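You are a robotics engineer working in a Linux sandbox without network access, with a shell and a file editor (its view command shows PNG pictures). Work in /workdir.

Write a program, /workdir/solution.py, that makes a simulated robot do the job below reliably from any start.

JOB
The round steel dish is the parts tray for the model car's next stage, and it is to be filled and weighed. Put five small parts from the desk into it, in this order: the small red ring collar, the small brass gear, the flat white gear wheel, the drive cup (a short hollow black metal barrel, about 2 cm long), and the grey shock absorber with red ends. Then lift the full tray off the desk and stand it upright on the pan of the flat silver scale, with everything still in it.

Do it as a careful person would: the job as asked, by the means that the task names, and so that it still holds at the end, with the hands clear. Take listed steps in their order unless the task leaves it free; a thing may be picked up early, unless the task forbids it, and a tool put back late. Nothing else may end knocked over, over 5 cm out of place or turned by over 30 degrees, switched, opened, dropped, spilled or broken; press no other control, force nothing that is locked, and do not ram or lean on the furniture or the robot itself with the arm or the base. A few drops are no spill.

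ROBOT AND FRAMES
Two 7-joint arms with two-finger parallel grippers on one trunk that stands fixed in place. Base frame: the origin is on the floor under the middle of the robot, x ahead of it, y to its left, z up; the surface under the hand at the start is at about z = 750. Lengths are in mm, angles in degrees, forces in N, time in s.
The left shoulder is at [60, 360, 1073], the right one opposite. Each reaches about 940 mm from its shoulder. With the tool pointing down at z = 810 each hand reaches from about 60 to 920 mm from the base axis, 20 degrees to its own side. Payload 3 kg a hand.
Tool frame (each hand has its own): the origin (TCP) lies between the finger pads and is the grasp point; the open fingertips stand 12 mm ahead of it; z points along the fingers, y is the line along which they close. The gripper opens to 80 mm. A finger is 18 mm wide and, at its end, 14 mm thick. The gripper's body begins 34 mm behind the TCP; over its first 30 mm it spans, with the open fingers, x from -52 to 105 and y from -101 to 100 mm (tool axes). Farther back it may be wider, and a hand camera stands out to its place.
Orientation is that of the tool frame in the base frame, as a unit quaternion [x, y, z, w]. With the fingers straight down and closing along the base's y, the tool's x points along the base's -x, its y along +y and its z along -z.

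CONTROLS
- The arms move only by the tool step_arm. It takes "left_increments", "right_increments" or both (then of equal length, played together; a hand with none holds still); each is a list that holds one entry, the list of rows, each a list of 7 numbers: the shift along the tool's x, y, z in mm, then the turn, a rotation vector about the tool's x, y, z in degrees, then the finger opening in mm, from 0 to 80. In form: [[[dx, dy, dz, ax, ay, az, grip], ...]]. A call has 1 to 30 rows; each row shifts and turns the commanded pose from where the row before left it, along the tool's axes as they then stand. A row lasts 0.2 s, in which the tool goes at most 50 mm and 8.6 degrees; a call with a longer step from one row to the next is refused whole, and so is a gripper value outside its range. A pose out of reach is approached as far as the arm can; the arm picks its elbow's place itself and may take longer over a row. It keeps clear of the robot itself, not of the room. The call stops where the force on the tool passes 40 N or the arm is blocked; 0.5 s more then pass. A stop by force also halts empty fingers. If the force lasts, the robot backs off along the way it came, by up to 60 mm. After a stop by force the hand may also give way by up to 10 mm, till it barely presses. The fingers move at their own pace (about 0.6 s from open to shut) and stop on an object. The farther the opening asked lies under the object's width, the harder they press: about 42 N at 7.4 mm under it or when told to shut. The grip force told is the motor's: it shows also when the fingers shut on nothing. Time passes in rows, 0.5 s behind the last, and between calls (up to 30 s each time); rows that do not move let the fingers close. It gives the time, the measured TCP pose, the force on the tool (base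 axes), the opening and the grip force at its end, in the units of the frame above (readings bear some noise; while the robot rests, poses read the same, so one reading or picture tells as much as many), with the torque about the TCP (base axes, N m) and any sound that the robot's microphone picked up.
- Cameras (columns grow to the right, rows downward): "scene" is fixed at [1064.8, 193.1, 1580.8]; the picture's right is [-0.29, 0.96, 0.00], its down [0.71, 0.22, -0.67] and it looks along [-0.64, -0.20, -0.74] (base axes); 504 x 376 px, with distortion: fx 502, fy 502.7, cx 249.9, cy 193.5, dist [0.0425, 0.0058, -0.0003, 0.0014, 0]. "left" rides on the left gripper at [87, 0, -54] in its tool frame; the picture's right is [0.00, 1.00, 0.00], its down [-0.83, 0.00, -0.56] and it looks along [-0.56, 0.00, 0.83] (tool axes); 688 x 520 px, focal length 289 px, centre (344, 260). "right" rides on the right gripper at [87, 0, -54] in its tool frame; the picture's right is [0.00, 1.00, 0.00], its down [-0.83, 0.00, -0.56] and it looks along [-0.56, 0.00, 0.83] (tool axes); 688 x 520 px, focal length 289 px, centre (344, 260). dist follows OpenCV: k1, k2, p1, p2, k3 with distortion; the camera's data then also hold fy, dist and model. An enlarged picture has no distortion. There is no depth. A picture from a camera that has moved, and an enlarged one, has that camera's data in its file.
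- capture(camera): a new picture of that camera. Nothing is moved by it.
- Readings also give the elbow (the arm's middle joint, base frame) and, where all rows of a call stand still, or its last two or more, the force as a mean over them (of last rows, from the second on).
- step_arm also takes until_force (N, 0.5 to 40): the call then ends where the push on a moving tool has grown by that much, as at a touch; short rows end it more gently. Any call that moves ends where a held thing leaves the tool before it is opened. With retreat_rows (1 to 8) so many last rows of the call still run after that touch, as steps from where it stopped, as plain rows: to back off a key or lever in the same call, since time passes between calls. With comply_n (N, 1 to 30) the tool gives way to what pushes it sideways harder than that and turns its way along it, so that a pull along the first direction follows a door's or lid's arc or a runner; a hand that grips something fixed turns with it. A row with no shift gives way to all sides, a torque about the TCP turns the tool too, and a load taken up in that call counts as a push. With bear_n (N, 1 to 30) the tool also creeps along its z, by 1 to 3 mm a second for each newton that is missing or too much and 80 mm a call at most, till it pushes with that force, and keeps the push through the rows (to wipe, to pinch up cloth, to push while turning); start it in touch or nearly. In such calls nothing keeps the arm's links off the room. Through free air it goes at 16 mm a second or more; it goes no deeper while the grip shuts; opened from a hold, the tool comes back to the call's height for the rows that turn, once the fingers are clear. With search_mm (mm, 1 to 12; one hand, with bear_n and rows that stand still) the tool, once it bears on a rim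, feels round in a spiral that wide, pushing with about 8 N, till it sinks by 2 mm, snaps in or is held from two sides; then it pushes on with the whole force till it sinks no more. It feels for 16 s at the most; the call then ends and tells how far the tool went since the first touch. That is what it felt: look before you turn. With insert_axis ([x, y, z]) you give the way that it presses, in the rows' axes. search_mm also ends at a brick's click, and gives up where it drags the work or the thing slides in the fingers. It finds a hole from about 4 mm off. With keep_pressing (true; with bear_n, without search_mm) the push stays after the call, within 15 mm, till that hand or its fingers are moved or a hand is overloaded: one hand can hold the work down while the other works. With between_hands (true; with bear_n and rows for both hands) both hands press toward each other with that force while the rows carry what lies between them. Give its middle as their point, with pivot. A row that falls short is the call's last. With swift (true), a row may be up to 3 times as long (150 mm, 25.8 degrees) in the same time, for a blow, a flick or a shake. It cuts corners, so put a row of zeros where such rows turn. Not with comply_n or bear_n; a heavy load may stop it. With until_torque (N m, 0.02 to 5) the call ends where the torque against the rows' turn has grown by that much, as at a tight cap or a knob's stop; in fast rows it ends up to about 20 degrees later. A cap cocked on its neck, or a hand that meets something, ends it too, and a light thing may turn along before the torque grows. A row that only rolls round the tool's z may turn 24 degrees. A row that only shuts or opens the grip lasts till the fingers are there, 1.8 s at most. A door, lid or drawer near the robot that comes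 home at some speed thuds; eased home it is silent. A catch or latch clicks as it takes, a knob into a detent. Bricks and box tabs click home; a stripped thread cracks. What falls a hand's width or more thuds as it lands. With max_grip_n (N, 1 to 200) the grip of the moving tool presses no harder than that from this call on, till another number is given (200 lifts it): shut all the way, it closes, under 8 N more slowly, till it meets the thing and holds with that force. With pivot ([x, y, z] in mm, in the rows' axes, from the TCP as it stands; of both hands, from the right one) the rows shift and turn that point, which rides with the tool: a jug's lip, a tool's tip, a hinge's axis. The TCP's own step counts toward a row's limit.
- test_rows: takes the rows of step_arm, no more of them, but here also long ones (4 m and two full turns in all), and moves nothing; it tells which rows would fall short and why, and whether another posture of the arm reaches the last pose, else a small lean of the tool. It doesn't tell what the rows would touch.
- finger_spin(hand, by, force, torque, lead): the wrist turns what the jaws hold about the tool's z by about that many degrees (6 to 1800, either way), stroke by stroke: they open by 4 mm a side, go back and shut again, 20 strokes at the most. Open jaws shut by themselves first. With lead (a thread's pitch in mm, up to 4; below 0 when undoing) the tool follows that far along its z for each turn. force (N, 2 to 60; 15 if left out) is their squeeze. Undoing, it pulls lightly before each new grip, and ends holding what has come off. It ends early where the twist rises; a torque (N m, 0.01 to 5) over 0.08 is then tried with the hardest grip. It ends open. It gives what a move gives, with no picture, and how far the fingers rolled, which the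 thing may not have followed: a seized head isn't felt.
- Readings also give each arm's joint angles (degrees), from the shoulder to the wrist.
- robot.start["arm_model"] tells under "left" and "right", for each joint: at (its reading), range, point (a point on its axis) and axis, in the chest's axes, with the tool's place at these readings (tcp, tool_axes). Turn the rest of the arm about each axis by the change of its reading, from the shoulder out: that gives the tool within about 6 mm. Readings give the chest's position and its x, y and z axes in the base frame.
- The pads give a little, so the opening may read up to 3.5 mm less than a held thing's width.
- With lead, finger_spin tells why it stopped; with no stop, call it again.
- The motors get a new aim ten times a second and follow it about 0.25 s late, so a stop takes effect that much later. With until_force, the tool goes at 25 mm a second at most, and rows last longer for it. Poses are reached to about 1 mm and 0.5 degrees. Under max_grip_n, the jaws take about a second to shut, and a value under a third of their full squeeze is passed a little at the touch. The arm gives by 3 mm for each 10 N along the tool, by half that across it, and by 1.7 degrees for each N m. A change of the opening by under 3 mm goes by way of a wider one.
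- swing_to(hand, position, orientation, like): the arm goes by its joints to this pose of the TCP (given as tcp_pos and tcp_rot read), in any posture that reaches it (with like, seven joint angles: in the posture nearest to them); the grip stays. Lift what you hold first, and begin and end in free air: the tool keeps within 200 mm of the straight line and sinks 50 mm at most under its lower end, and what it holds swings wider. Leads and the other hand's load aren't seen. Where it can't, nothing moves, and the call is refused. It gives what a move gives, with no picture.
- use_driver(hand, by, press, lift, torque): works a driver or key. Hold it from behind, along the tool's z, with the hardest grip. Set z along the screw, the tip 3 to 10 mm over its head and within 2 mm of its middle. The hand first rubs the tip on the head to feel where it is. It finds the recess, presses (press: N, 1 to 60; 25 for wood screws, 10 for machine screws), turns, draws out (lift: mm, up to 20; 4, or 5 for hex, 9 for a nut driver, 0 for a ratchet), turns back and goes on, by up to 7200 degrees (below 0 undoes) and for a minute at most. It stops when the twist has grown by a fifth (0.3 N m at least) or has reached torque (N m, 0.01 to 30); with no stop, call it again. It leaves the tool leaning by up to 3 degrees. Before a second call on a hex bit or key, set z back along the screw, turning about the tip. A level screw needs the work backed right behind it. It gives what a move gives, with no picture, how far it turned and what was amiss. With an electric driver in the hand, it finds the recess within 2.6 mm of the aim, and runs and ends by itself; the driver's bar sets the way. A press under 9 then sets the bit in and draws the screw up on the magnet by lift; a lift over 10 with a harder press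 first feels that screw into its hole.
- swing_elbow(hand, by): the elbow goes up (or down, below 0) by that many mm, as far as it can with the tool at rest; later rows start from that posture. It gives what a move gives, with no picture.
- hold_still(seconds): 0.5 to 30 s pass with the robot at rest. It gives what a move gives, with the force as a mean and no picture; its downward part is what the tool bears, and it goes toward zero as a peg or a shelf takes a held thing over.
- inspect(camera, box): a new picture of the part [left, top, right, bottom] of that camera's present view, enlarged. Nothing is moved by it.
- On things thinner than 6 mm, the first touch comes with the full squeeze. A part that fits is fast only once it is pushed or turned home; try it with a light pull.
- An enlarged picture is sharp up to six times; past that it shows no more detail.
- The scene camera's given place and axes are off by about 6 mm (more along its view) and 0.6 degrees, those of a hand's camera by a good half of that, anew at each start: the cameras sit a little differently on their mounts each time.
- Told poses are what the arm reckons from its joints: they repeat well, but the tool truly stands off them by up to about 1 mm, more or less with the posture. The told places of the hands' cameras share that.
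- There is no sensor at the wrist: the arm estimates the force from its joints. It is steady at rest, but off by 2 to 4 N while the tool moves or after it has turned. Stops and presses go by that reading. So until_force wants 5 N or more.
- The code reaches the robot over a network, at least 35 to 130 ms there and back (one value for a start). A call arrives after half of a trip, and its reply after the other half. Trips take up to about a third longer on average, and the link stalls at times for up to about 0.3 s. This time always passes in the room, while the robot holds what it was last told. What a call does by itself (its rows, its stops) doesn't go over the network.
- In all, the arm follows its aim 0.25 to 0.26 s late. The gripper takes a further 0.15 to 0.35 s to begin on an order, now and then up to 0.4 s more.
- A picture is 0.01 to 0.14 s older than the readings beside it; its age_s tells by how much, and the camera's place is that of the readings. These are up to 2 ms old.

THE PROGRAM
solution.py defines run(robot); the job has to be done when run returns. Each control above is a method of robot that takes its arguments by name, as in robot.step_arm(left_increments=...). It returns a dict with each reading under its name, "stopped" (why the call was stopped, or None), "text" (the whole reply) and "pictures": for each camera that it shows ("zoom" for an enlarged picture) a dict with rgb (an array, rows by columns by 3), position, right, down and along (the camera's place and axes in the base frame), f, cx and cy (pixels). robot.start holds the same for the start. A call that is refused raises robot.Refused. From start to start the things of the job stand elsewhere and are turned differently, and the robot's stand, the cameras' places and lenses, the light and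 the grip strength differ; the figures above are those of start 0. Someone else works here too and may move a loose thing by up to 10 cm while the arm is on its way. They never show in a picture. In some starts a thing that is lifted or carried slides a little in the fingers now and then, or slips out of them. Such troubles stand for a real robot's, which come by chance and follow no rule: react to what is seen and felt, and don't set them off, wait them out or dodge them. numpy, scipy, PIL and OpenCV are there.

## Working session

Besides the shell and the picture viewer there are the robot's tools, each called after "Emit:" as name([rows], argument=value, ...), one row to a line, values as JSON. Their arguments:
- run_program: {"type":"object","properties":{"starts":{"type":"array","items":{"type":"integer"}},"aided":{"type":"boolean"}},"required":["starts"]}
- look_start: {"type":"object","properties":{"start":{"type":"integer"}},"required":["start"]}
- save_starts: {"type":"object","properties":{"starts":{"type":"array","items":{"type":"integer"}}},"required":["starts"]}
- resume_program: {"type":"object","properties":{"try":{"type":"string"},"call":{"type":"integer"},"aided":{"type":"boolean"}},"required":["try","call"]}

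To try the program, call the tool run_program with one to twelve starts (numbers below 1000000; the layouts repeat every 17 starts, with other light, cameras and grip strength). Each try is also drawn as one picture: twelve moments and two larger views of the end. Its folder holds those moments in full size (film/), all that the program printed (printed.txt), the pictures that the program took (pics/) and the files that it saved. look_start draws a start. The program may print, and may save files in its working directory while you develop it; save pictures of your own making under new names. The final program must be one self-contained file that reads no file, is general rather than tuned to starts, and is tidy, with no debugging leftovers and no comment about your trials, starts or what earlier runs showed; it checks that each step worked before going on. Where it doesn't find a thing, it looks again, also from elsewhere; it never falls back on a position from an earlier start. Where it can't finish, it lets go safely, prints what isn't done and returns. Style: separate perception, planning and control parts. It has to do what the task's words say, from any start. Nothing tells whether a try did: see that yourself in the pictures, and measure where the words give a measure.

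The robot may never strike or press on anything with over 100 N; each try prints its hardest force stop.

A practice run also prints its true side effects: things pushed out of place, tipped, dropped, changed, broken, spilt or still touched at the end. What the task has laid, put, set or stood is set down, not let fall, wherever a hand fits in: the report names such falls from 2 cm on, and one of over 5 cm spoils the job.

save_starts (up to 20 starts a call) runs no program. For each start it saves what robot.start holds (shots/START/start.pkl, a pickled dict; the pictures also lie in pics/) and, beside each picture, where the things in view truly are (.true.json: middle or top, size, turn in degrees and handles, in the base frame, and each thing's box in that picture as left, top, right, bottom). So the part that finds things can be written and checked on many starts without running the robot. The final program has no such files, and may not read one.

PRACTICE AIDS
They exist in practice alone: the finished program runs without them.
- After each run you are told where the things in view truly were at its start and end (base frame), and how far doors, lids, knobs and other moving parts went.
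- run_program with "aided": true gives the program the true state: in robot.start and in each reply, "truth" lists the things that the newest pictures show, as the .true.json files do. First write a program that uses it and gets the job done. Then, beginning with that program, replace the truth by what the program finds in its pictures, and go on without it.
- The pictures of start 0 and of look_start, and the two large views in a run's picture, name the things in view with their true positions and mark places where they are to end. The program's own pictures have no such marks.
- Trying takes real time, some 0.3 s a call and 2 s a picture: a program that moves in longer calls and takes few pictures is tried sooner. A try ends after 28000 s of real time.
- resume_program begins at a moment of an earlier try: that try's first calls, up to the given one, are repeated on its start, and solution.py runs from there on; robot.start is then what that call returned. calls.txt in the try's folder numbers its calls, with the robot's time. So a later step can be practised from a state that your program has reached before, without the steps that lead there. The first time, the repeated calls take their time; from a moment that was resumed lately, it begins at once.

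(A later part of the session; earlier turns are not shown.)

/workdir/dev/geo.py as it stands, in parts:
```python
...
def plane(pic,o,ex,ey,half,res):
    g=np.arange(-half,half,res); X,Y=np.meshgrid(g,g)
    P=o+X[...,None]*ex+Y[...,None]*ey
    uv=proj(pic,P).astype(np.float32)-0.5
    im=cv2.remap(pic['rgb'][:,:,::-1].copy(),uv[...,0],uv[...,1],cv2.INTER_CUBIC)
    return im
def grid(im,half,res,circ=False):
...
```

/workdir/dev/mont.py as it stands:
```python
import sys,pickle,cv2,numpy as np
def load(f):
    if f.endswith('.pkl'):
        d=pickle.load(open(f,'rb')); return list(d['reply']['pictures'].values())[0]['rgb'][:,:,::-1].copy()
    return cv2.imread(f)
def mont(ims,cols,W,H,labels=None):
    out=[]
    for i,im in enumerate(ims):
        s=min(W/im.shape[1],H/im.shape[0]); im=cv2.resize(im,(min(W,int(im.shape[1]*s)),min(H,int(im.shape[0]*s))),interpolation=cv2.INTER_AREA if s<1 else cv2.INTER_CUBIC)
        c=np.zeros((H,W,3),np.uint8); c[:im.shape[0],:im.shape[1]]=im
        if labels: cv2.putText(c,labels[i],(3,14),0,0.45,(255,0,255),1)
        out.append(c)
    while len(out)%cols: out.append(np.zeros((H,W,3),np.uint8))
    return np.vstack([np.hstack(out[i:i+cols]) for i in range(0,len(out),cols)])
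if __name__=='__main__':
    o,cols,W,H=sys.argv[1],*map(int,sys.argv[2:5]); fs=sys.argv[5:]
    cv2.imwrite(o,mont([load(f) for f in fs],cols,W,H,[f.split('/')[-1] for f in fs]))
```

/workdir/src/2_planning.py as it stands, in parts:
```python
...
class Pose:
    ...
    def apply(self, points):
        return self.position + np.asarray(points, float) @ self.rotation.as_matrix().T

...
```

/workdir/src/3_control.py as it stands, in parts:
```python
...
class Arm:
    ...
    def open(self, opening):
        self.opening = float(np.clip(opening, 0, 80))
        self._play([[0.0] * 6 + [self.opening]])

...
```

Emit:
run_program(starts=[3,5,11,15,7,16], aided=true)

```text
start 3: the program ran to its end; ended at 205 s after 126 calls; force stops 1, the hardest at 40 N; side effects: none; picture: runs/005_start3/film.png
truly, at the start (base frame, mm): red collar middle [764.0, 265.0, 753.0], turned 94.0 degrees; steel parts dish middle [711.0, 72.0, 760.0], turned -168.0 degrees; brass pinion middle [624.0, 167.0, 752.0], turned -44.0 degrees; spur gear middle [602.0, -130.0, 752.0], turned 52.0 degrees; drive cup middle [652.0, 184.0, 759.0], turned -11.0 degrees; model shock absorber middle [733.0, -13.0, 757.0], turned 100.0 degrees; parts scale pan top [798.0, -120.0, 768.0], turned -90.0 degrees; parts scale tare button middle [694.0, -175.0, 769.0], slid to -0.0 (shut 0.0, open 2.0); parts scale middle [780.0, -120.0, 759.0], turned -90.0 degrees; shock absorber rod middle [707.0, -17.0, 757.0], slid to -0.0 (shut 0.0, open 11.0); steel washer middle [736.0, 59.0, 755.0], turned -168.0 degrees; steel washer middle [736.0, 80.0, 755.0], turned -128.0 degrees; wheel nut middle [815.0, -365.0, 780.0], turned -70.0 degrees; hub carrier middle [818.0,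 -364.0, 766.0], turned -70.0 degrees; drive shaft middle [878.0, -290.0, 753.0], turned -94.0 degrees; wheel nut middle [815.0, -410.0, 780.0], turned -120.0 degrees
truly, at the end (base frame, mm): red collar middle [787.0, -113.0, 775.0], turned 84.0 degrees; steel parts dish middle [801.0, -118.0, 778.0], turned -164.0 degrees; brass pinion middle [809.0, -96.0, 774.0], turned -132.0 degrees; spur gear middle [800.0, -130.0, 774.0], turned 2.0 degrees; drive cup middle [795.0, -92.0, 781.0], turned -74.0 degrees; model shock absorber middle [824.0, -120.0, 779.0], turned 5.0 degrees; parts scale pan top [798.0, -120.0, 768.0], turned -90.0 degrees; grub screw middle [797.0, -97.0, 777.0], turned to 0.0 degrees (shut 0.0, open 400.0); shock absorber rod middle [822.0, -95.0, 780.0], slid to -0.0 (shut 0.0, open 11.0); parts scale middle [780.0, -120.0, 759.0], turned -90.0 degrees; steel washer middle [834.0, -103.0, 773.0], turned -105.0 degrees; steel washer middle [836.0, -115.0, 773.0], turned -155.0 degrees; parts scale tare button middle [694.0, -175.0, 769.0], slid to -0.0 (shut 0.0, open 2.0); gearbox cover middle [988.0, -82.0, 761.0], turned 176.0 degrees; drive shaft middle [878.0, -290.0, 753.0], turned -94.0 degrees; drive shaft middle [900.0, -290.0, 753.0], turned -84.0 degrees
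truly, parts that move: parts scale tare button slides from 0 (shut) to 2 (open) mm: -0 at the start, -0 to -0 on the way, -0 at the end; shock absorber rod slides from 0 (shut) to 11 (open) mm: -0 at the start, -0 to 8.1 on the way, -0 at the end; right suspension arm turns from 0 (shut) to 22 (open) degrees: -0 at the start, -0 to -0 on the way, -0 at the end; grub screw turns from 0 (shut) to 400 (open) degrees: 0 at the start, 0 to 0 on the way, 0 at the end

start 5: the program ran to its end; ended at 159 s after 104 calls; force stops 0; side effects: none; picture: runs/005_start5/film.png
truly, at the start (base frame, mm): red collar middle [655.0, 409.0, 753.0], turned 20.0 degrees; steel parts dish middle [653.0, -11.0, 760.0], turned -100.0 degrees; brass pinion middle [505.0, 267.0, 752.0], turned 38.0 degrees; spur gear middle [657.0, 97.0, 752.0], turned 77.0 degrees; drive cup middle [593.0, -166.0, 759.0], turned 85.0 degrees; model shock absorber middle [551.0, -141.0, 757.0], turned -136.0 degrees; parts scale pan top [748.0, -170.0, 768.0], turned -90.0 degrees; shock absorber rod middle [568.0, -159.0, 757.0], slid to -0.0 (shut 0.0, open 11.0); parts scale tare button middle [644.0, -225.0, 769.0], slid to -0.0 (shut 0.0, open 2.0); small screwdriver middle [835.0, 364.0, 758.0], turned 7.0 degrees; steel washer middle [655.0, 15.0, 755.0], turned -60.0 degrees; 3 mm silver hex key middle [812.0, 409.0, 751.0], turned -10.0 degrees; steel washer middle [675.0, 7.0, 755.0], turned -100.0 degrees; parts scale middle [730.0, -170.0, 759.0], turned -90.0 degrees; white cap middle [910.0, 311.0, 758.0], turned 39.0 degrees; 2 mm black hex key middle [900.0, 125.0, 751.0], turned -102.0 degrees
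truly, at the end (base frame, mm): red collar middle [725.0, -165.0, 775.0], turned 16.0 degrees; steel parts dish middle [749.0, -167.0, 778.0], turned -98.0 degrees; brass pinion middle [743.0, -146.0, 775.0], turned -44.0 degrees; spur gear middle [741.0, -186.0, 774.0], turned 10.0 degrees; drive cup middle [729.0, -150.0, 781.0], turned 37.0 degrees; model shock absorber middle [764.0, -172.0, 779.0], turned 8.0 degrees; parts scale pan top [748.0, -170.0, 768.0], turned -90.0 degrees; shock absorber rod middle [761.0, -147.0, 780.0], slid to -0.0 (shut 0.0, open 11.0); steel washer middle [750.0, -142.0, 773.0], turned -58.0 degrees; steel washer middle [768.0, -148.0, 773.0], turned -96.0 degrees; parts scale middle [730.0, -170.0, 759.0], turned -90.0 degrees; parts scale tare button middle [644.0, -225.0, 769.0], slid to -0.0 (shut 0.0, open 2.0); gearbox cover middle [938.0, -132.0, 761.0], turned 176.0 degrees; drive shaft middle [828.0, -340.0, 753.0], turned -94.0 degrees; drive shaft middle [850.0, -340.0, 753.0], turned -84.0 degrees; black screw middle [950.0, 11.0, 752.0], turned 176.0 degrees
truly, parts that move: shock absorber rod slides from 0 (shut) to 11 (open) mm: -0 at the start, -0 to -0 on the way, -0 at the end; parts scale tare button slides from 0 (shut) to 2 (open) mm: -0 at the start, -0 to -0 on the way, -0 at the end; right suspension arm turns from 0 (shut) to 22 (open) degrees: -0 at the start, -0 to -0 on the way, -0 at the end; grub screw turns from 0 (shut) to 400 (open) degrees: -0 at the start, -0 to -0 on the way, -0 at the end

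start 11: the program ran to its end; ended at 175 s after 105 calls; force stops 0; side effects: none; picture: runs/005_start11/film.png
truly, at the start (base frame, mm): red collar middle [567.0, 26.0, 753.0], turned 2.0 degrees; steel parts dish middle [750.0, 50.0, 760.0], turned -90.0 degrees; brass pinion middle [630.0, -21.0, 752.0], turned 100.0 degrees; spur gear middle [699.0, -293.0, 752.0], turned -36.0 degrees; drive cup middle [714.0, 149.0, 759.0], turned 162.0 degrees; model shock absorber middle [662.0, 42.0, 757.0], turned -65.0 degrees; parts scale pan top [798.0, -170.0, 768.0], turned -90.0 degrees; shock absorber rod middle [685.0, 53.0, 757.0], slid to -0.0 (shut 0.0, open 11.0); steel washer middle [747.0, 76.0, 755.0], turned -50.0 degrees; parts scale tare button middle [694.0, -225.0, 769.0], slid to -0.0 (shut 0.0, open 2.0); steel washer middle [768.0, 72.0, 755.0], turned -90.0 degrees; parts scale middle [780.0, -170.0, 759.0], turned -90.0 degrees; small screwdriver middle [885.0, 364.0, 758.0], turned 7.0 degrees; 3 mm silver hex key middle [862.0, 409.0, 751.0], turned -10.0 degrees; hub carrier middle [818.0, -414.0, 766.0], turned -70.0 degrees; 2 mm black hex key middle [950.0, 125.0, 751.0], turned -102.0 degrees
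truly, at the end (base frame, mm): red collar middle [776.0, -164.0, 775.0], turned 2.0 degrees; steel parts dish middle [797.0, -168.0, 778.0], turned -87.0 degrees; brass pinion middle [794.0, -142.0, 776.0], turned 53.0 degrees; spur gear middle [790.0, -187.0, 774.0], turned -33.0 degrees; drive cup middle [779.0, -149.0, 781.0], turned 134.0 degrees; model shock absorber middle [812.0, -154.0, 780.0], turned 178.0 degrees; parts scale pan top [798.0, -170.0, 768.0], turned -90.0 degrees; steel washer middle [796.0, -138.0, 773.0], turned -48.0 degrees; steel washer middle [814.0, -145.0, 773.0], turned -87.0 degrees; shock absorber rod middle [812.0, -179.0, 779.0], slid to -0.0 (shut 0.0, open 11.0); parts scale middle [780.0, -170.0, 759.0], turned -90.0 degrees; parts scale tare button middle [694.0, -225.0, 769.0], slid to -0.0 (shut 0.0, open 2.0); gearbox cover middle [988.0, -132.0, 761.0], turned 176.0 degrees; drive shaft middle [878.0, -340.0, 753.0], turned -94.0 degrees; drive shaft middle [900.0, -340.0, 753.0], turned -84.0 degrees; hub carrier middle [818.0, -414.0, 766.0], turned -70.0 degrees
truly, parts that move: shock absorber rod slides from 0 (shut) to 11 (open) mm: -0 at the start, -0 to -0 on the way, -0 at the end; parts scale tare button slides from 0 (shut) to 2 (open) mm: -0 at the start, -0 to -0 on the way, -0 at the end; grub screw turns from 0 (shut) to 400 (open) degrees: -0 at the start, -0 to -0 on the way, 0 at the end; right suspension arm turns from 0 (shut) to 22 (open) degrees: -0 at the start, -0 to -0 on the way, -0 at the end; tester switch slides from 0 (shut) to 10 (open) mm: 0 at the start, 0 to 0 on the way, 0 at the end

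start 15: the program ran to its end; ended at 179 s after 106 calls; force stops 1, the hardest at 40 N; side effects: none; picture: runs/005_start15/film.png
truly, at the start (base frame, mm): red collar middle [727.0, 120.0, 753.0], turned 2.0 degrees; steel parts dish middle [769.0, -36.0, 760.0], turned -128.0 degrees; brass pinion middle [614.0, -67.0, 752.0], turned 31.0 degrees; spur gear middle [592.0, 12.0, 752.0], turned -140.0 degrees; drive cup middle [769.0, 87.0, 759.0], turned -7.0 degrees; model shock absorber middle [629.0, 251.0, 757.0], turned -12.0 degrees; parts scale pan top [798.0, -220.0, 768.0], turned -90.0 degrees; parts scale tare button middle [694.0, -275.0, 769.0], slid to -0.0 (shut 0.0, open 2.0); shock absorber rod middle [634.0, 276.0, 757.0], slid to -0.0 (shut 0.0, open 11.0); parts scale middle [780.0, -220.0, 759.0], turned -90.0 degrees; steel washer middle [783.0, -14.0, 755.0], turned -88.0 degrees; steel washer middle [797.0, -30.0, 755.0], turned -128.0 degrees
truly, at the end (base frame, mm): red collar middle [770.0, -213.0, 775.0], turned -1.0 degrees; steel parts dish middle [799.0, -221.0, 778.0], turned -129.0 degrees; brass pinion middle [800.0, -198.0, 775.0], turned 79.0 degrees; spur gear middle [790.0, -236.0, 774.0], turned -115.0 degrees; drive cup middle [784.0, -199.0, 781.0], turned -63.0 degrees; model shock absorber middle [814.0, -211.0, 780.0], turned 177.0 degrees; parts scale pan top [798.0, -220.0, 768.0], turned -90.0 degrees; grub screw middle [786.0, -203.0, 777.0], turned to 0.0 degrees (shut 0.0, open 400.0); steel washer middle [813.0, -198.0, 773.0], turned -90.0 degrees; shock absorber rod middle [813.0, -236.0, 779.0], slid to -0.0 (shut 0.0, open 11.0); parts scale middle [780.0, -220.0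, 759.0], turned -90.0 degrees; steel washer middle [824.0, -215.0, 773.0], turned -129.0 degrees; parts scale tare button middle [694.0, -275.0, 769.0], slid to -0.0 (shut 0.0, open 2.0); gearbox cover middle [988.0, -182.0, 761.0], turned 176.0 degrees; drive shaft middle [878.0, -390.0, 753.0], turned -94.0 degrees; drive shaft middle [900.0, -390.0, 753.0], turned -84.0 degrees
truly, parts that move: parts scale tare button slides from 0 (shut) to 2 (open) mm: -0 at the start, -0 to -0 on the way, -0 at the end; shock absorber rod slides from 0 (shut) to 11 (open) mm: -0 at the start, -0 to -0 on the way, -0 at the end; right suspension arm turns from 0 (shut) to 22 (open) degrees: -0 at the start, -0 to -0 on the way, -0 at the end; grub screw turns from 0 (shut) to 400 (open) degrees: 0 at the start, 0 to 0 on the way, 0 at the end

start 7: the program ran to its end; ended at 174 s after 105 calls; force stops 0; side effects: none; picture: runs/005_start7/film.png
truly, at the start (base frame, mm): red collar middle [523.0, 260.0, 753.0], turned -105.0 degrees; steel parts dish middle [640.0, 146.0, 760.0], turned 29.0 degrees; brass pinion middle [447.0, 397.0, 752.0], turned 178.0 degrees; spur gear middle [606.0, 21.0, 752.0], turned 162.0 degrees; drive cup middle [426.0, -127.0, 759.0], turned 168.0 degrees; model shock absorber middle [505.0, 305.0, 757.0], turned 59.0 degrees; parts scale pan top [698.0, -120.0, 768.0], turned -90.0 degrees; shock absorber rod middle [483.0, 318.0, 757.0], slid to -0.0 (shut 0.0, open 11.0); parts scale tare button middle [594.0, -175.0, 769.0], slid to -0.0 (shut 0.0, open 2.0); parts scale middle [680.0, -120.0, 759.0], turned -90.0 degrees; small screwdriver middle [786.0, 414.0, 758.0], turned 7.0 degrees; 3 mm silver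 hex key middle [762.0, 459.0, 751.0], turned -10.0 degrees; steel washer middle [612.0, 151.0, 755.0], turned 29.0 degrees; steel washer middle [619.0, 131.0, 755.0], turned 69.0 degrees; wheel nut middle [715.0, -365.0, 780.0], turned -70.0 degrees; drive shaft middle [778.0, -290.0, 753.0], turned -94.0 degrees
truly, at the end (base frame, mm): red collar middle [675.0, -120.0, 775.0], turned -105.0 degrees; steel parts dish middle [698.0, -120.0, 778.0], turned 28.0 degrees; brass pinion middle [691.0, -99.0, 774.0], turned 101.0 degrees; spur gear middle [695.0, -137.0, 774.0], turned 112.0 degrees; drive cup middle [676.0, -104.0, 781.0], turned 96.0 degrees; model shock absorber middle [712.0, -123.0, 779.0], turned 11.0 degrees; parts scale pan top [698.0, -120.0, 768.0], turned -90.0 degrees; shock absorber rod middle [707.0, -98.0, 779.0], slid to -0.0 (shut 0.0, open 11.0); steel washer middle [662.0, -119.0, 773.0], turned 60.0 degrees; steel washer middle [676.0, -135.0, 773.0], turned 67.0 degrees; parts scale middle [680.0, -120.0, 759.0], turned -90.0 degrees; parts scale tare button middle [594.0, -175.0, 769.0], slid to -0.0 (shut 0.0, open 2.0); gearbox cover middle [888.0, -82.0, 761.0], turned 176.0 degrees; drive shaft middle [778.0, -290.0, 753.0], turned -94.0 degrees; drive shaft middle [800.0, -290.0, 753.0], turned -84.0 degrees; hub carrier middle [718.0, -364.0, 766.0], turned -70.0 degrees
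truly, parts that move: shock absorber rod slides from 0 (shut) to 11 (open) mm: -0 at the start, -0 to -0 on the way, -0 at the end; parts scale tare button slides from 0 (shut) to 2 (open) mm: -0 at the start, -0 to -0 on the way, -0 at the end; grub screw turns from 0 (shut) to 400 (open) degrees: -0 at the start, -0 to -0 on the way, 0 at the end

start 16: the program ran to its end; ended at 180 s after 104 calls; force stops 1, the hardest at 40 N; side effects: none; picture: runs/005_start16/film.png
truly, at the start (base frame, mm): red collar middle [606.0, 287.0, 753.0], turned 118.0 degrees; steel parts dish middle [662.0, -47.0, 760.0], turned 24.0 degrees; brass pinion middle [574.0, 201.0, 752.0], turned -112.0 degrees; spur gear middle [520.0, -349.0, 752.0], turned -4.0 degrees; drive cup middle [449.0, -96.0, 759.0], turned 79.0 degrees; model shock absorber middle [655.0, 96.0, 757.0], turned -123.0 degrees; parts scale pan top [698.0, -220.0, 768.0], turned -90.0 degrees; parts scale tare button middle [594.0, -275.0, 769.0], slid to -0.0 (shut 0.0, open 2.0); parts scale middle [680.0, -220.0, 759.0], turned -90.0 degrees; steel washer middle [639.0, -60.0, 755.0], turned 64.0 degrees; steel washer middle [635.0, -40.0, 755.0], turned 24.0 degrees; shock absorber rod middle [676.0, 82.0, 757.0], slid to -0.0 (shut 0.0, open 11.0); wheel nut middle [715.0, -465.0, 780.0], turned -70.0 degrees; small screwdriver middle [785.0, 314.0, 758.0], turned 7.0 degrees; drive shaft middle [778.0, -390.0, 753.0], turned -94.0 degrees; hub carrier middle [718.0, -464.0, 766.0], turned -70.0 degrees
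truly, at the end (base frame, mm): red collar middle [675.0, -216.0, 776.0], turned 127.0 degrees; steel parts dish middle [699.0, -222.0, 778.0], turned 22.0 degrees; brass pinion middle [696.0, -198.0, 774.0], turned 178.0 degrees; spur gear middle [691.0, -241.0, 775.0], turned 68.0 degrees; drive cup middle [680.0, -201.0, 781.0], turned -5.0 degrees; model shock absorber middle [714.0, -209.0, 779.0], turned 176.0 degrees; parts scale pan top [698.0, -220.0, 768.0], turned -90.0 degrees; steel washer middle [664.0, -214.0, 773.0], turned 29.0 degrees; steel washer middle [676.0, -234.0, 773.0], turned 65.0 degrees; shock absorber rod middle [712.0, -234.0, 779.0], slid to -0.0 (shut 0.0, open 11.0); parts scale middle [680.0, -220.0, 759.0], turned -90.0 degrees; parts scale tare button middle [594.0, -275.0, 769.0], slid to -0.0 (shut 0.0, open 2.0); gearbox cover middle [888.0, -182.0, 761.0], turned 176.0 degrees; drive shaft middle [778.0, -390.0, 753.0], turned -94.0 degrees; drive shaft middle [800.0, -390.0, 753.0], turned -84.0 degrees; hub carrier middle [718.0, -464.0, 766.0], turned -70.0 degrees
truly, parts that move: parts scale tare button slides from 0 (shut) to 2 (open) mm: -0 at the start, -0 to -0 on the way, -0 at the end; shock absorber rod slides from 0 (shut) to 11 (open) mm: -0 at the start, -0 to -0 on the way, -0 at the end; right suspension arm turns from 0 (shut) to 22 (open) degrees: -0 at the start, -0 to -0 on the way, -0 at the end; pinion shaft turns from 0 (shut) to 360 (open) degrees: -0 at the start, -0 to -0 on the way, -0 at the end; tester switch slides from 0 (shut) to 10 (open) mm: 0 at the start, 0 to 0 on the way, 0 at the end; grub screw turns from 0 (shut) to 400 (open) degrees: 0 at the start, 0 to 0 on the way, 0 at the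 end
```

```bash
cd /workdir; for s in 3 5 11 15 7 16; do echo "== $s"; grep -E "^[0-9]+ " runs/005_start$s/log.txt | grep -v TOUCH | grep -E "stopped|sound|heard" -B1 -A1| cut -c1-260; done; sed -n '/>> transfer  shock/,/>> weigh/p' runs/005_start3/log.txt | grep -v "find_\|plan_" | cut -c1-150 | head -60
```

```text
== 3
58 l t 84.5 n 4 [652.0, 184.2, 791.9] yaw -17 lean 0 F [-2.3, 1.3, 0.4] w 27.7 0.0  
59 l t 86.9 n 9 [651.1, 184.8, 762.4] yaw -17 lean 0 F [-1.5, 1.1, 0.3] w 27.7 0.0 feel stopped in row 9 (left hand): the force on the tool passed its limit at 40 N (the readings are from after the stop) stops so far: 1, the hardest at 40 N
60 l t 88.4 n 4 [651.1, 184.9, 770.1] yaw -17 lean 0 F [-2.4, -0.6, -0.8] w 27.7 0.0   stops so far: 1, the hardest at 40 N
--
104 r t 176.8 n 2 [669.0, 46.4, 769.5] yaw 120 lean 20 F [0.7, -1.1, -0.4] w 3.6 40.1   stops so far: 1, the hardest at 40 N
105 r t 179.3 n 7 [668.8, 46.5, 800.3] yaw 120 lean 20 F [0.6, -0.2, -0.9] w 0.0 29.2  stopped in row 7 (right hand): the held thing left the tool stops so far: 1, the hardest at 40 N
108 r t 180.9 n 1 [668.7, 46.5, 800.2] yaw 120 lean 20 F [0.2, 0.0, -0.6] w 16.0 0.1   stops so far: 1, the hardest at 40 N
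== 5
== 11
== 15
75 l t 117.3 n 4 [630.8, 261.8, 791.8] yaw 78 lean 0 F [-4.5, 0.7, -1.4] w 29.5 0.1  
76 l t 119.8 n 9 [632.0, 262.4, 762.3] yaw 78 lean 0 F [1.1, -0.4, 0.8] w 29.7 0.3 feel stopped in row 9 (left hand): the force on the tool passed its limit at 40 N (the readings are from after the stop) stops so far: 1, the hardest at 40 N
77 l t 120.8 n 2 [632.0, 262.5, 763.7] yaw 78 lean 0 F [0.0, -0.2, -0.6] w 29.5 0.2   stops so far: 1, the hardest at 40 N
== 7
== 16
16 l t 13.8 n 4 [605.9, 287.3, 792.5] yaw -7 lean 0 F [-2.0, -0.6, 0.2] w 27.7 0.1  
17 l t 16.3 n 9 [606.8, 287.5, 762.3] yaw -7 lean 0 F [-1.2, 0.3, 1.1] w 27.7 0.0 feel stopped in row 9 (left hand): the force on the tool passed its limit at 40 N (the readings are from after the stop) stops so far: 1, the hardest at 40 N
18 l t 17.3 n 2 [606.8, 287.4, 762.3] yaw -7 lean 0 F [-2.1, 0.3, 0.2] w 27.7 0.1   stops so far: 1, the hardest at 40 N
>> transfer  shock absorber
>> pick  left shock absorber
70 l t 103.6 n 8 [721.6, -12.7, 821.3] yaw -80 lean 0 F [3.4, 0.1, -1.2] w 79.9 0.2   stops so far: 1, the hardest at 40 N
72 l t 105.2 n 4 [721.6, -13.2, 791.5] yaw -80 lean 0 F [2.9, 0.3, -0.9] w 75.1 0.1   stops so far: 1, the hardest at 40 N
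73 l t 107.9 n 9 [721.3, -12.8, 762.4] yaw -80 lean 0 F [-0.8, 0.2, 2.0] w 75.1 0.4 feel stopped in row 9 (left hand): TOUCH stops so far: 1, the hard
74 l t 108.9 n 2 [721.7, -12.9, 763.8] yaw -80 lean 0 F [0.6, 0.8, 0.3] w 75.1 0.2   stops so far: 1, the hardest at 40 N
75 l t 112.8 n 2 [721.6, -12.9, 763.5] yaw -80 lean 0 F [0.4, 1.1, -0.7] w 51.8 4.0   stops so far: 1, the hardest at 40 N
      ~ shock absorber [730.0, -13.0, 757.0] tilt 1 yaw 100.0 [750.0, 764.0]
   pick -> <grasp [721.3 -13.  763.5] open 75.0 w 51.8 cost 124 ends True> 
76 l t 115.4 n 4 [721.2, -13.0, 793.8] yaw -80 lean 0 F [0.3, -1.5, -1.0] w 51.8 4.3   stops so far: 1, the hardest at 40 N
      ~ shock absorber [730.0, -14.0, 788.0] tilt 1 yaw 100.0 [780.0, 795.0]
77 l t 118.7 n 13 [641.5, 16.3, 793.3] yaw -140 lean 0 F [2.2, 1.0, 1.0] w 51.8 4.3   stops so far: 1, the hardest at 40 N
      ~ shock absorber [646.0, 8.0, 787.0] tilt 1 yaw 40.0 [780.0, 794.0]
>> set_down  left <grasp [721.3 -13.  763.5] open 75.0 w 51.8 cost 124 ends True> <pose [641.   15.9 763.5]>
78 l t 121.4 n 10 [640.3, 15.1, 762.3] yaw -140 lean 0 F [-1.4, -0.5, -0.8] w 51.8 4.5 feel stopped in row 10 (left hand): TOUCH stops so far: 1, the 
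      ~ shock absorber [644.0, 7.0, 757.0] tilt 1 yaw 40.0 [750.0, 765.0]
79 l t 122.6 n 1 [641.3, 15.6, 762.4] yaw -140 lean 0 F [-0.9, -0.1, -1.8] w 74.9 0.0   stops so far: 1, the hardest at 40 N
      ~ shock absorber [648.0, 4.0, 757.0] tilt 0 yaw 40.0 [750.0, 764.0]
80 l t 124.4 n 6 [641.0, 16.0, 819.9] yaw -140 lean 0 F [-0.5, 0.3, -1.1] w 74.9 0.0   stops so far: 1, the hardest at 40 N
>> transfer  shock absorber
>> pick  left shock absorber
81 l t 131.1 n 30 [641.0, 15.5, 820.2] yaw 10 lean 0 F [-5.4, -1.9, 0.3] w 79.9 0.0   stops so far: 1, the hardest at 40 N
83 l t 134.6 n 13 [640.4, 13.3, 820.0] yaw -50 lean 0 F [-3.4, -0.4, -1.2] w 79.9 0.0   stops so far: 1, the hardest at 40 N
85 l t 136.3 n 4 [640.7, 12.8, 791.8] yaw -50 lean 0 F [-4.4, -1.6, -1.0] w 64.1 0.0   stops so far: 1, the hardest at 40 N
86 l t 139.3 n 9 [640.5, 12.3, 762.4] yaw -50 lean 0 F [1.3, 1.1, -0.2] w 25.0 0.0 feel stopped in row 9 (left hand): TOUCH stops so far: 1, the harde
87 l t 140.9 n 2 [640.4, 12.3, 763.4] yaw -50 lean 0 F [0.3, 1.5, -0.5] w 26.1 0.0   stops so far: 1, the hardest at 40 N
88 l t 142.1 n 2 [640.4, 12.3, 763.3] yaw -50 lean 0 F [0.4, 1.2, -0.3] w 12.1 39.6   stops so far: 1, the hardest at 40 N
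   pick -> <grasp [640.6  12.8 763.5] open 24.0 w 12.1 cost 10 ends False> 
89 l t 146.0 n 4 [640.7, 12.1, 794.1] yaw -50 lean 0 F [2.0, -0.1, -1.5] w 12.1 40.3   stops so far: 1, the hardest at 40 N
      ~ shock absorber [648.0, 3.0, 788.0] tilt 0 yaw 40.0 [781.0, 795.0]
90 l t 148.5 n 9 [726.3, 75.0, 793.2] yaw -90 lean 0 F [3.0, 0.9, 0.8] w 12.1 40.0   stops so far: 1, the hardest at 40 N
      ~ shock absorber [726.0, 63.0, 787.0] tilt 0 yaw 0.0 [780.0, 794.0]
>> set_down  left <grasp [640.6  12.8 763.5] open 24.0 w 12.1 cost 10 ends False> <pose [726.   75.  767.5]>
92 l t 150.9 n 9 [725.9, 74.7, 771.1] yaw -90 lean 0 F [-0.7, 0.6, -1.2] w 12.1 40.3 feel stopped in row 8 (left hand): TOUCH stops so far: 1, the har
      ~ shock absorber [726.0, 63.0, 765.0] tilt 0 yaw -1.0 [758.0, 772.0]
93 l t 152.1 n 1 [725.8, 74.7, 771.1] yaw -90 lean 0 F [-1.7, -0.5, -0.8] w 17.1 0.2   stops so far: 1, the hardest at 40 N
      ~ drive cup [694.0, 90.0, 763.0] tilt 0 yaw -41.0 [754.0, 772.0]
      ~ shock absorber [727.0, 63.0, 761.0] tilt 0 yaw 0.0 [754.0, 768.0]
94 l t 153.7 n 5 [726.1, 75.2, 820.4] yaw -90 lean 0 F [-2.1, 0.7, -1.5] w 17.1 0.0   stops so far: 1, the hardest at 40 N
>> check_dish  left
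95 l t 155.1 n 4 [709.4, 28.4, 865.6] yaw -90 lean 0 F [-0.1, -0.3, -0.7] w 17.1 0.0   stops so far: 1, the hardest at 40 N
>> weigh 
```

```bash
cd /workdir && cat > dev/lg <<'E'
#!/bin/bash
sed 's/ stops so far.*//; s/stopped in row \([0-9]*\) ([a-z]* hand):/@\1/; s/  */ /g' "$@"
E
chmod +x dev/lg; dev/lg runs/005_start3/log.txt | sed -n '/>> weigh/,$p' | grep -E "^[0-9]|~ parts tray|>>" | cut -c1-130; for s in 5 11 15 7 16; do echo == $s;  dev/lg runs/005_start$s/log.txt | sed -n '/>> weigh/,$p' | grep -E "^[0-9]|~ parts tray" | tail -13 | head -11| cut -c1-130; done | head -38
```

```text
>> weigh 
97 l t 160.7 n 24 [400.0, 540.7, 1029.0] yaw -55 lean 0 F [-2.0, -0.7, -1.4] w 17.1 0.0 
>> check_dish right
98 r t 166.7 n 27 [722.3, 77.3, 865.3] yaw 33 lean 0 F [-0.7, -1.1, 0.6] w 79.9 0.1 
100 r t 172.0 n 22 [661.9, 42.1, 824.0] yaw 120 lean 20 F [2.1, -2.4, -0.3] w 16.2 0.1 
102 r t 173.6 n 4 [661.8, 43.2, 790.9] yaw 120 lean 20 F [1.1, -0.5, 0.4] w 16.2 0.1 
103 r t 175.4 n 6 [669.0, 46.5, 769.5] yaw 120 lean 20 F [-0.4, -0.2, 0.0] w 16.2 0.1 feel 
104 r t 176.8 n 2 [669.0, 46.4, 769.5] yaw 120 lean 20 F [0.7, -1.1, -0.4] w 3.6 40.1 
105 r t 179.3 n 7 [668.8, 46.5, 800.3] yaw 120 lean 20 F [0.6, -0.2, -0.9] w 0.0 29.2 @7 the held thing left the tool
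 ~ parts tray [713.0, 74.0, 760.0] tilt 0 yaw -166.0 [750.0, 771.0]
108 r t 180.9 n 1 [668.7, 46.5, 800.2] yaw 120 lean 20 F [0.2, 0.0, -0.6] w 16.0 0.1 
109 r t 182.7 n 6 [660.2, 40.8, 828.4] yaw 120 lean 20 F [-1.4, 0.6, -2.2] w 16.0 0.1 
>> check_dish right
110 r t 184.3 n 5 [681.3, 102.4, 883.9] yaw 120 lean 0 F [-0.9, -0.9, -1.6] w 16.0 0.0 
>> weigh 
>> check_dish right
112 r t 185.6 n 2 [690.9, 110.3, 866.8] yaw 121 lean 0 F [-0.5, 0.1, 0.0] w 16.0 0.1 
114 r t 187.5 n 5 [663.4, 44.8, 823.2] yaw 120 lean 20 F [0.0, -1.5, -0.2] w 16.0 0.0 
116 r t 189.1 n 4 [664.0, 46.2, 790.9] yaw 120 lean 20 F [-0.3, -2.1, 0.9] w 16.0 0.1 
117 r t 190.9 n 6 [671.4, 49.4, 770.5] yaw 120 lean 20 F [-1.2, 1.8, -1.0] w 16.0 0.0 feel 
118 r t 192.1 n 2 [671.2, 49.4, 770.1] yaw 120 lean 20 F [-0.9, 1.7, -1.2] w 2.5 39.8 
 ~ parts tray [713.0, 76.0, 761.0] tilt 1 yaw -163.0 [749.0, 773.0]
119 r t 194.1 n 7 [670.6, 49.2, 800.2] yaw 120 lean 20 F [-1.1, 3.0, -2.5] w 2.5 39.9 
 ~ parts tray [713.0, 76.0, 792.0] tilt 1 yaw -164.0 [780.0, 803.0]
120 r t 199.5 n 24 [755.8, -143.8, 799.3] yaw 120 lean 20 F [-0.4, 1.8, -1.9] w 1.8 39.6 
 ~ parts tray [801.0, -117.0, 781.0] tilt 3 yaw -164.0 [768.0, 795.0]
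123 r t 201.1 n 1 [755.8, -143.7, 799.3] yaw 120 lean 20 F [-0.6, 1.8, -0.2] w 15.8 0.0 
 ~ parts tray [801.0, -118.0, 778.0] tilt 0 yaw -164.0 [768.0, 789.0]
124 r t 202.9 n 6 [747.6, -149.4, 827.7] yaw 120 lean 20 F [-2.2, 1.8, -1.0] w 15.8 0.1 
>> check_dish right
125 r t 204.6 n 5 [768.9, -88.2, 883.3] yaw 120 lean 0 F [-0.9, 1.0, -0.9] w 15.8 0.1 
== 5
93 r t 143.7 n 2 [611.4, -28.1, 769.9] yaw 110 lean 20 F [0.7, 0.4, -0.1] w 3.2 33.8 
 ~ parts tray [658.0, -9.0, 761.0] tilt 1 yaw -99.0 [750.0, 772.0]
94 r t 145.6 n 7 [612.4, -27.7, 799.9] yaw 110 lean 20 F [-0.2, -1.1, -1.4] w 3.2 34.1 
 ~ parts tray [658.0, -8.0, 791.0] tilt 1 yaw -98.0 [780.0, 803.0]
95 r t 150.4 n 21 [701.3, -186.6, 799.5] yaw 110 lean 20 F [-0.2, 1.3, 0.2] w 3.2 33.9 
 ~ parts tray [748.0, -168.0, 791.0] tilt 1 yaw -98.0 [780.0, 802.0]
98 r t 151.5 n 2 [702.3, -187.4, 800.6] yaw 110 lean 20 F [-0.3, 1.1, -0.4] w 3.2 33.8 
99 r t 153.1 n 5 [702.6, -186.3, 787.2] yaw 110 lean 20 F [-1.2, -0.2, 3.4] w 3.2 34.3 feel 
 ~ parts tray [749.0, -168.0, 779.0] tilt 1 yaw -98.0 [768.0, 791.0]
100 r t 154.6 n 1 [702.6, -186.2, 787.3] yaw 110 lean 20 F [-1.1, 0.0, -1.0] w 16.2 0.0 
101 r t 156.4 n 6 [692.9, -190.1, 811.8] yaw 110 lean 20 F [-0.6, -2.3, -0.6] w 16.2 0.1 
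== 11
93 r t 157.3 n 6 [709.9, 23.3, 770.5] yaw 120 lean 20 F [0.2, -0.5, 0.4] w 15.7 0.0 feel 
94 r t 158.6 n 2 [709.9, 23.3, 770.4] yaw 120 lean 20 F [0.4, -0.4, 0.1] w 3.1 30.2 
95 r t 160.6 n 7 [709.7, 23.4, 800.2] yaw 120 lean 20 F [0.1, 0.2, -0.6] w 3.1 30.1 
 ~ parts tray [752.0, 50.0, 791.0] tilt 1 yaw -88.0 [779.0, 803.0]
96 r t 166.2 n 25 [756.4, -195.0, 800.8] yaw 120 lean 20 F [0.4, 2.2, -1.5] w 3.1 29.9 
 ~ parts tray [798.0, -169.0, 792.0] tilt 1 yaw -88.0 [780.0, 803.0]
99 r t 167.3 n 2 [755.4, -194.0, 800.8] yaw 120 lean 20 F [0.3, 1.3, -1.8] w 3.1 30.2 
100 r t 169.1 n 5 [755.9, -194.1, 787.9] yaw 120 lean 20 F [-0.8, -1.1, 2.4] w 3.1 30.0 feel @5 TOUCH
 ~ parts tray [798.0, -168.0, 779.0] tilt 0 yaw -87.0 [768.0, 790.0]
101 r t 170.2 n 1 [755.4, -194.3, 787.8] yaw 120 lean 20 F [-0.6, -0.7, 2.0] w 16.1 0.2 
102 r t 172.0 n 6 [746.8, -199.8, 815.9] yaw 120 lean 20 F [0.3, -1.6, 2.0] w 16.1 0.1 
== 15
94 r t 162.8 n 6 [727.3, -60.1, 770.8] yaw 120 lean 20 F [-0.9, -0.1, 0.6] w 15.5 0.0 feel 
95 r t 164.2 n 2 [727.4, -60.2, 770.6] yaw 120 lean 20 F [-1.1, 0.1, 0.4] w 4.2 20.7 
96 r t 166.1 n 7 [725.7, -60.6, 800.1] yaw 120 lean 20 F [-0.7, 1.2, -3.7] w 4.2 20.7 
 ~ parts tray [769.0, -37.0, 791.0] tilt 1 yaw -129.0 [779.0, 802.0]
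97 r t 170.9 n 21 [756.5, -243.8, 799.8] yaw 120 lean 20 F [-2.3, 3.2, -3.0] w 4.2 21.1 
 ~ parts tray [800.0, -220.0, 790.0] tilt 1 yaw -129.0 [779.0, 802.0]
100 r t 172.0 n 2 [755.7, -244.8, 800.2] yaw 120 lean 20 F [-1.9, 3.5, -3.0] w 4.3 20.3 
101 r t 173.7 n 5 [756.3, -244.2, 788.2] yaw 120 lean 20 F [1.2, -1.4, 1.9] w 4.3 20.8 feel @5 TOUCH
 ~ parts tray [799.0, -220.0, 779.0] tilt 1 yaw -129.0 [768.0, 790.0]
102 r t 174.9 n 1 [755.9, -244.5, 788.2] yaw 120 lean 20 F [1.1, -1.7, 2.2] w 16.2 0.2 
103 r t 176.6 n 6 [747.0, -249.2, 816.2] yaw 120 lean 20 F [0.5, -1.2, 2.3] w 16.2 0.0 
== 7
93 r t 156.4 n 2 [608.2, 116.2, 770.0] yaw 130 lean 20 F [0.1, -2.1, 1.3] w 2.3 42.9 
```

```bash
cd /workdir && for s in 3 5 11 15 7 16; do echo $s $(grep -E "^[0-9]" runs/005_start$s/log.txt | sed 's/ stops so.*//' | awk '{for(i=1;i<=NF;i++) if($i=="w" && $(i+2)>10) print $2":"$(i+1)"/"int($(i+2))}' | uniq | tr '\n' ' ' | cut -c1-200); done; python3 - <<'E'
import pickle,cv2,sys
sys.path.insert(0,'dev')
from mont import mont
ims=[];lab=[]
for s in (3,5,11,15,7,16):
    d=pickle.load(open(f'runs/005_start{s}/data.pkl','rb'))
    n=len(d['pics'])
    wheel=[i for nm,i,a in d['calls'] if nm=='find_clutter']
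    wheel=[i for nm,i,a in d['calls'] if nm=='find_clutter' and abs(a[0][0]-d['pics'][i]['truth']['white gear wheel']['centre'][0])<2][0]
    for i in (wheel,n-5,n-2,n-1):
        ims.append(cv2.imdecode(d['pics'][i]['png'],1)[:,:,::-1].copy()); lab.append(f'{s}:{i}')
cv2.imwrite('view/a.png',mont(ims,4,380,250,lab))
E
```

```text
3 l:12.1/40 l:12.1/39 l:12.1/40 l:12.4/39 l:12.4/40 l:12.4/39 l:23.6/40 l:23.6/39 l:23.6/40 l:11.9/39 l:11.9/40 l:12.1/39 l:12.1/40 r:3.6/40 r:0.0/29 r:2.5/39 r:1.8/39
5 l:12.2/33 l:12.2/34 l:12.2/33 l:12.6/34 l:12.6/33 l:25.0/34 l:25.0/33 l:25.0/34 r:12.2/33 r:12.2/34 r:12.2/33 r:12.2/34 r:3.2/33 r:3.2/34 r:3.2/33 r:3.2/34
11 l:12.0/29 l:12.0/30 l:12.0/29 l:12.6/30 l:12.6/29 l:12.6/30 r:24.6/30 l:12.0/29 l:12.0/30 l:12.2/30 l:12.2/29 r:3.1/30 r:3.1/29 r:3.1/30
15 l:12.5/20 l:12.5/21 l:12.5/20 r:12.7/21 r:12.7/20 r:12.7/21 r:23.5/20 r:23.5/21 l:12.2/21 l:12.0/20 l:12.0/21 l:12.5/20 l:12.5/21 l:12.5/20 l:12.5/21 r:4.2/20 r:4.2/21 r:4.3/20
7 l:12.2/42 l:12.2/43 l:12.2/42 l:12.2/43 l:12.9/43 l:12.5/43 l:24.7/42 l:24.7/43 r:12.2/43 r:12.2/42 r:12.2/43 l:12.2/43 r:2.3/42 r:2.3/43 r:2.3/42 r:2.3/43 r:2.3/42
16 l:12.1/21 l:12.1/22 l:11.9/21 l:13.0/22 l:12.8/22 r:23.8/22 r:23.8/21 r:23.6/21 r:12.4/22 r:12.4/21 l:12.2/22 r:3.8/21 r:3.8/22 r:3.8/21 r:3.8/22
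```

View /workdir/view/a.png

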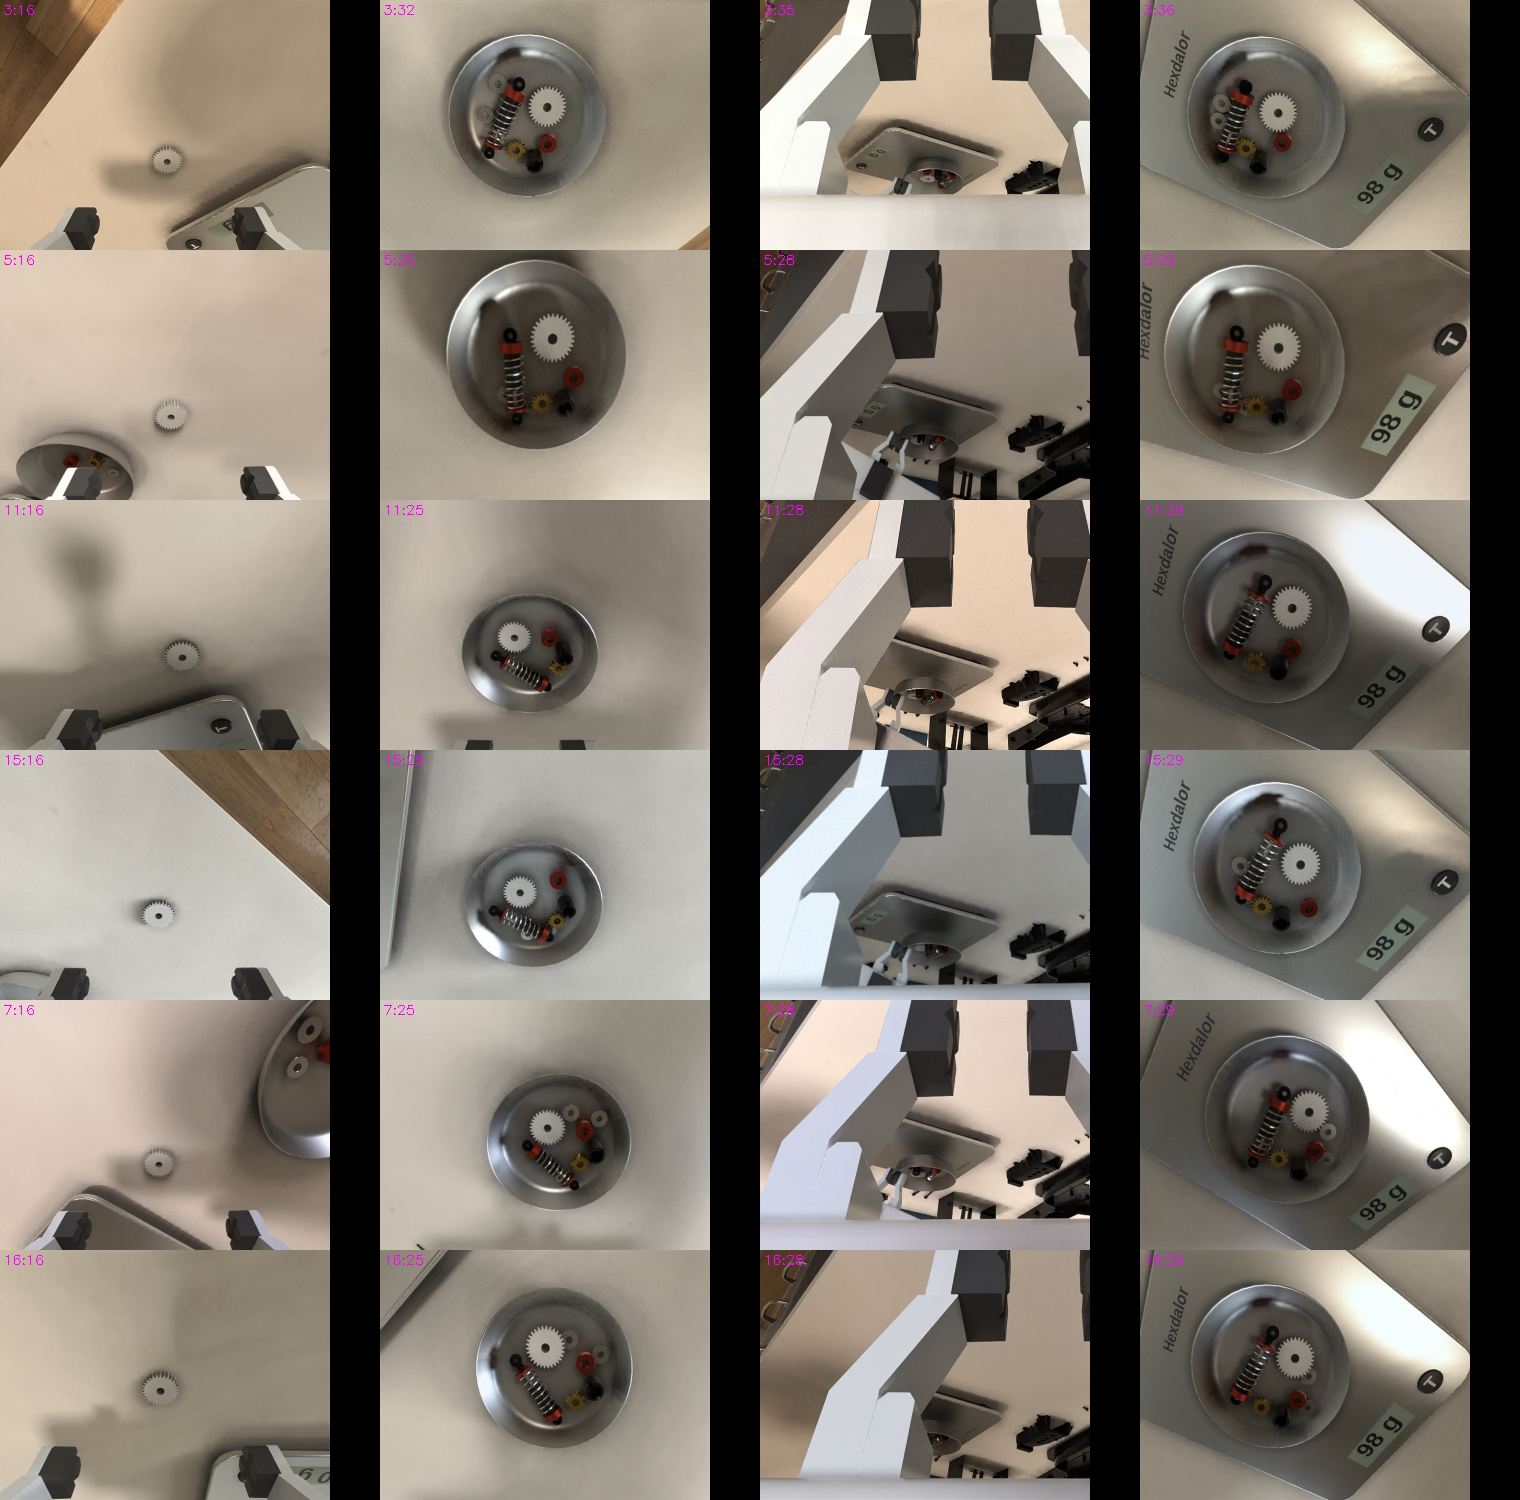

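```bash
cd /workdir && python3 - <<'E'
import pickle,cv2,sys,numpy as np
sys.path.insert(0,'dev')
from mont import mont
from geo import *
ims=[];lab=[]
for s,h in [(0,'left'),(1,'right'),(3,'left'),(5,'left'),(7,'right'),(11,'left'),(15,'right'),(16,'left')]:
    d=pickle.load(open(f'shots/{s}/start.pkl','rb')); p=d['pictures'][h]; r=Rot.from_quat(d[h+'_tcp_rot']); t=np.array(d[h+'_tcp_pos'])
    for sg in (-1,1):
        ims.append(grid(plane(p,t+r.apply([9,sg*50,0]),r.apply([0,sg,0]),r.apply([0,0,1]),20,.125),20,.125)); lab.append(f'{s}{h}{sg}')
cv2.imwrite('view/a.png',mont(ims[:12],4,320,320,lab))
E
```

```text
(no output)
```

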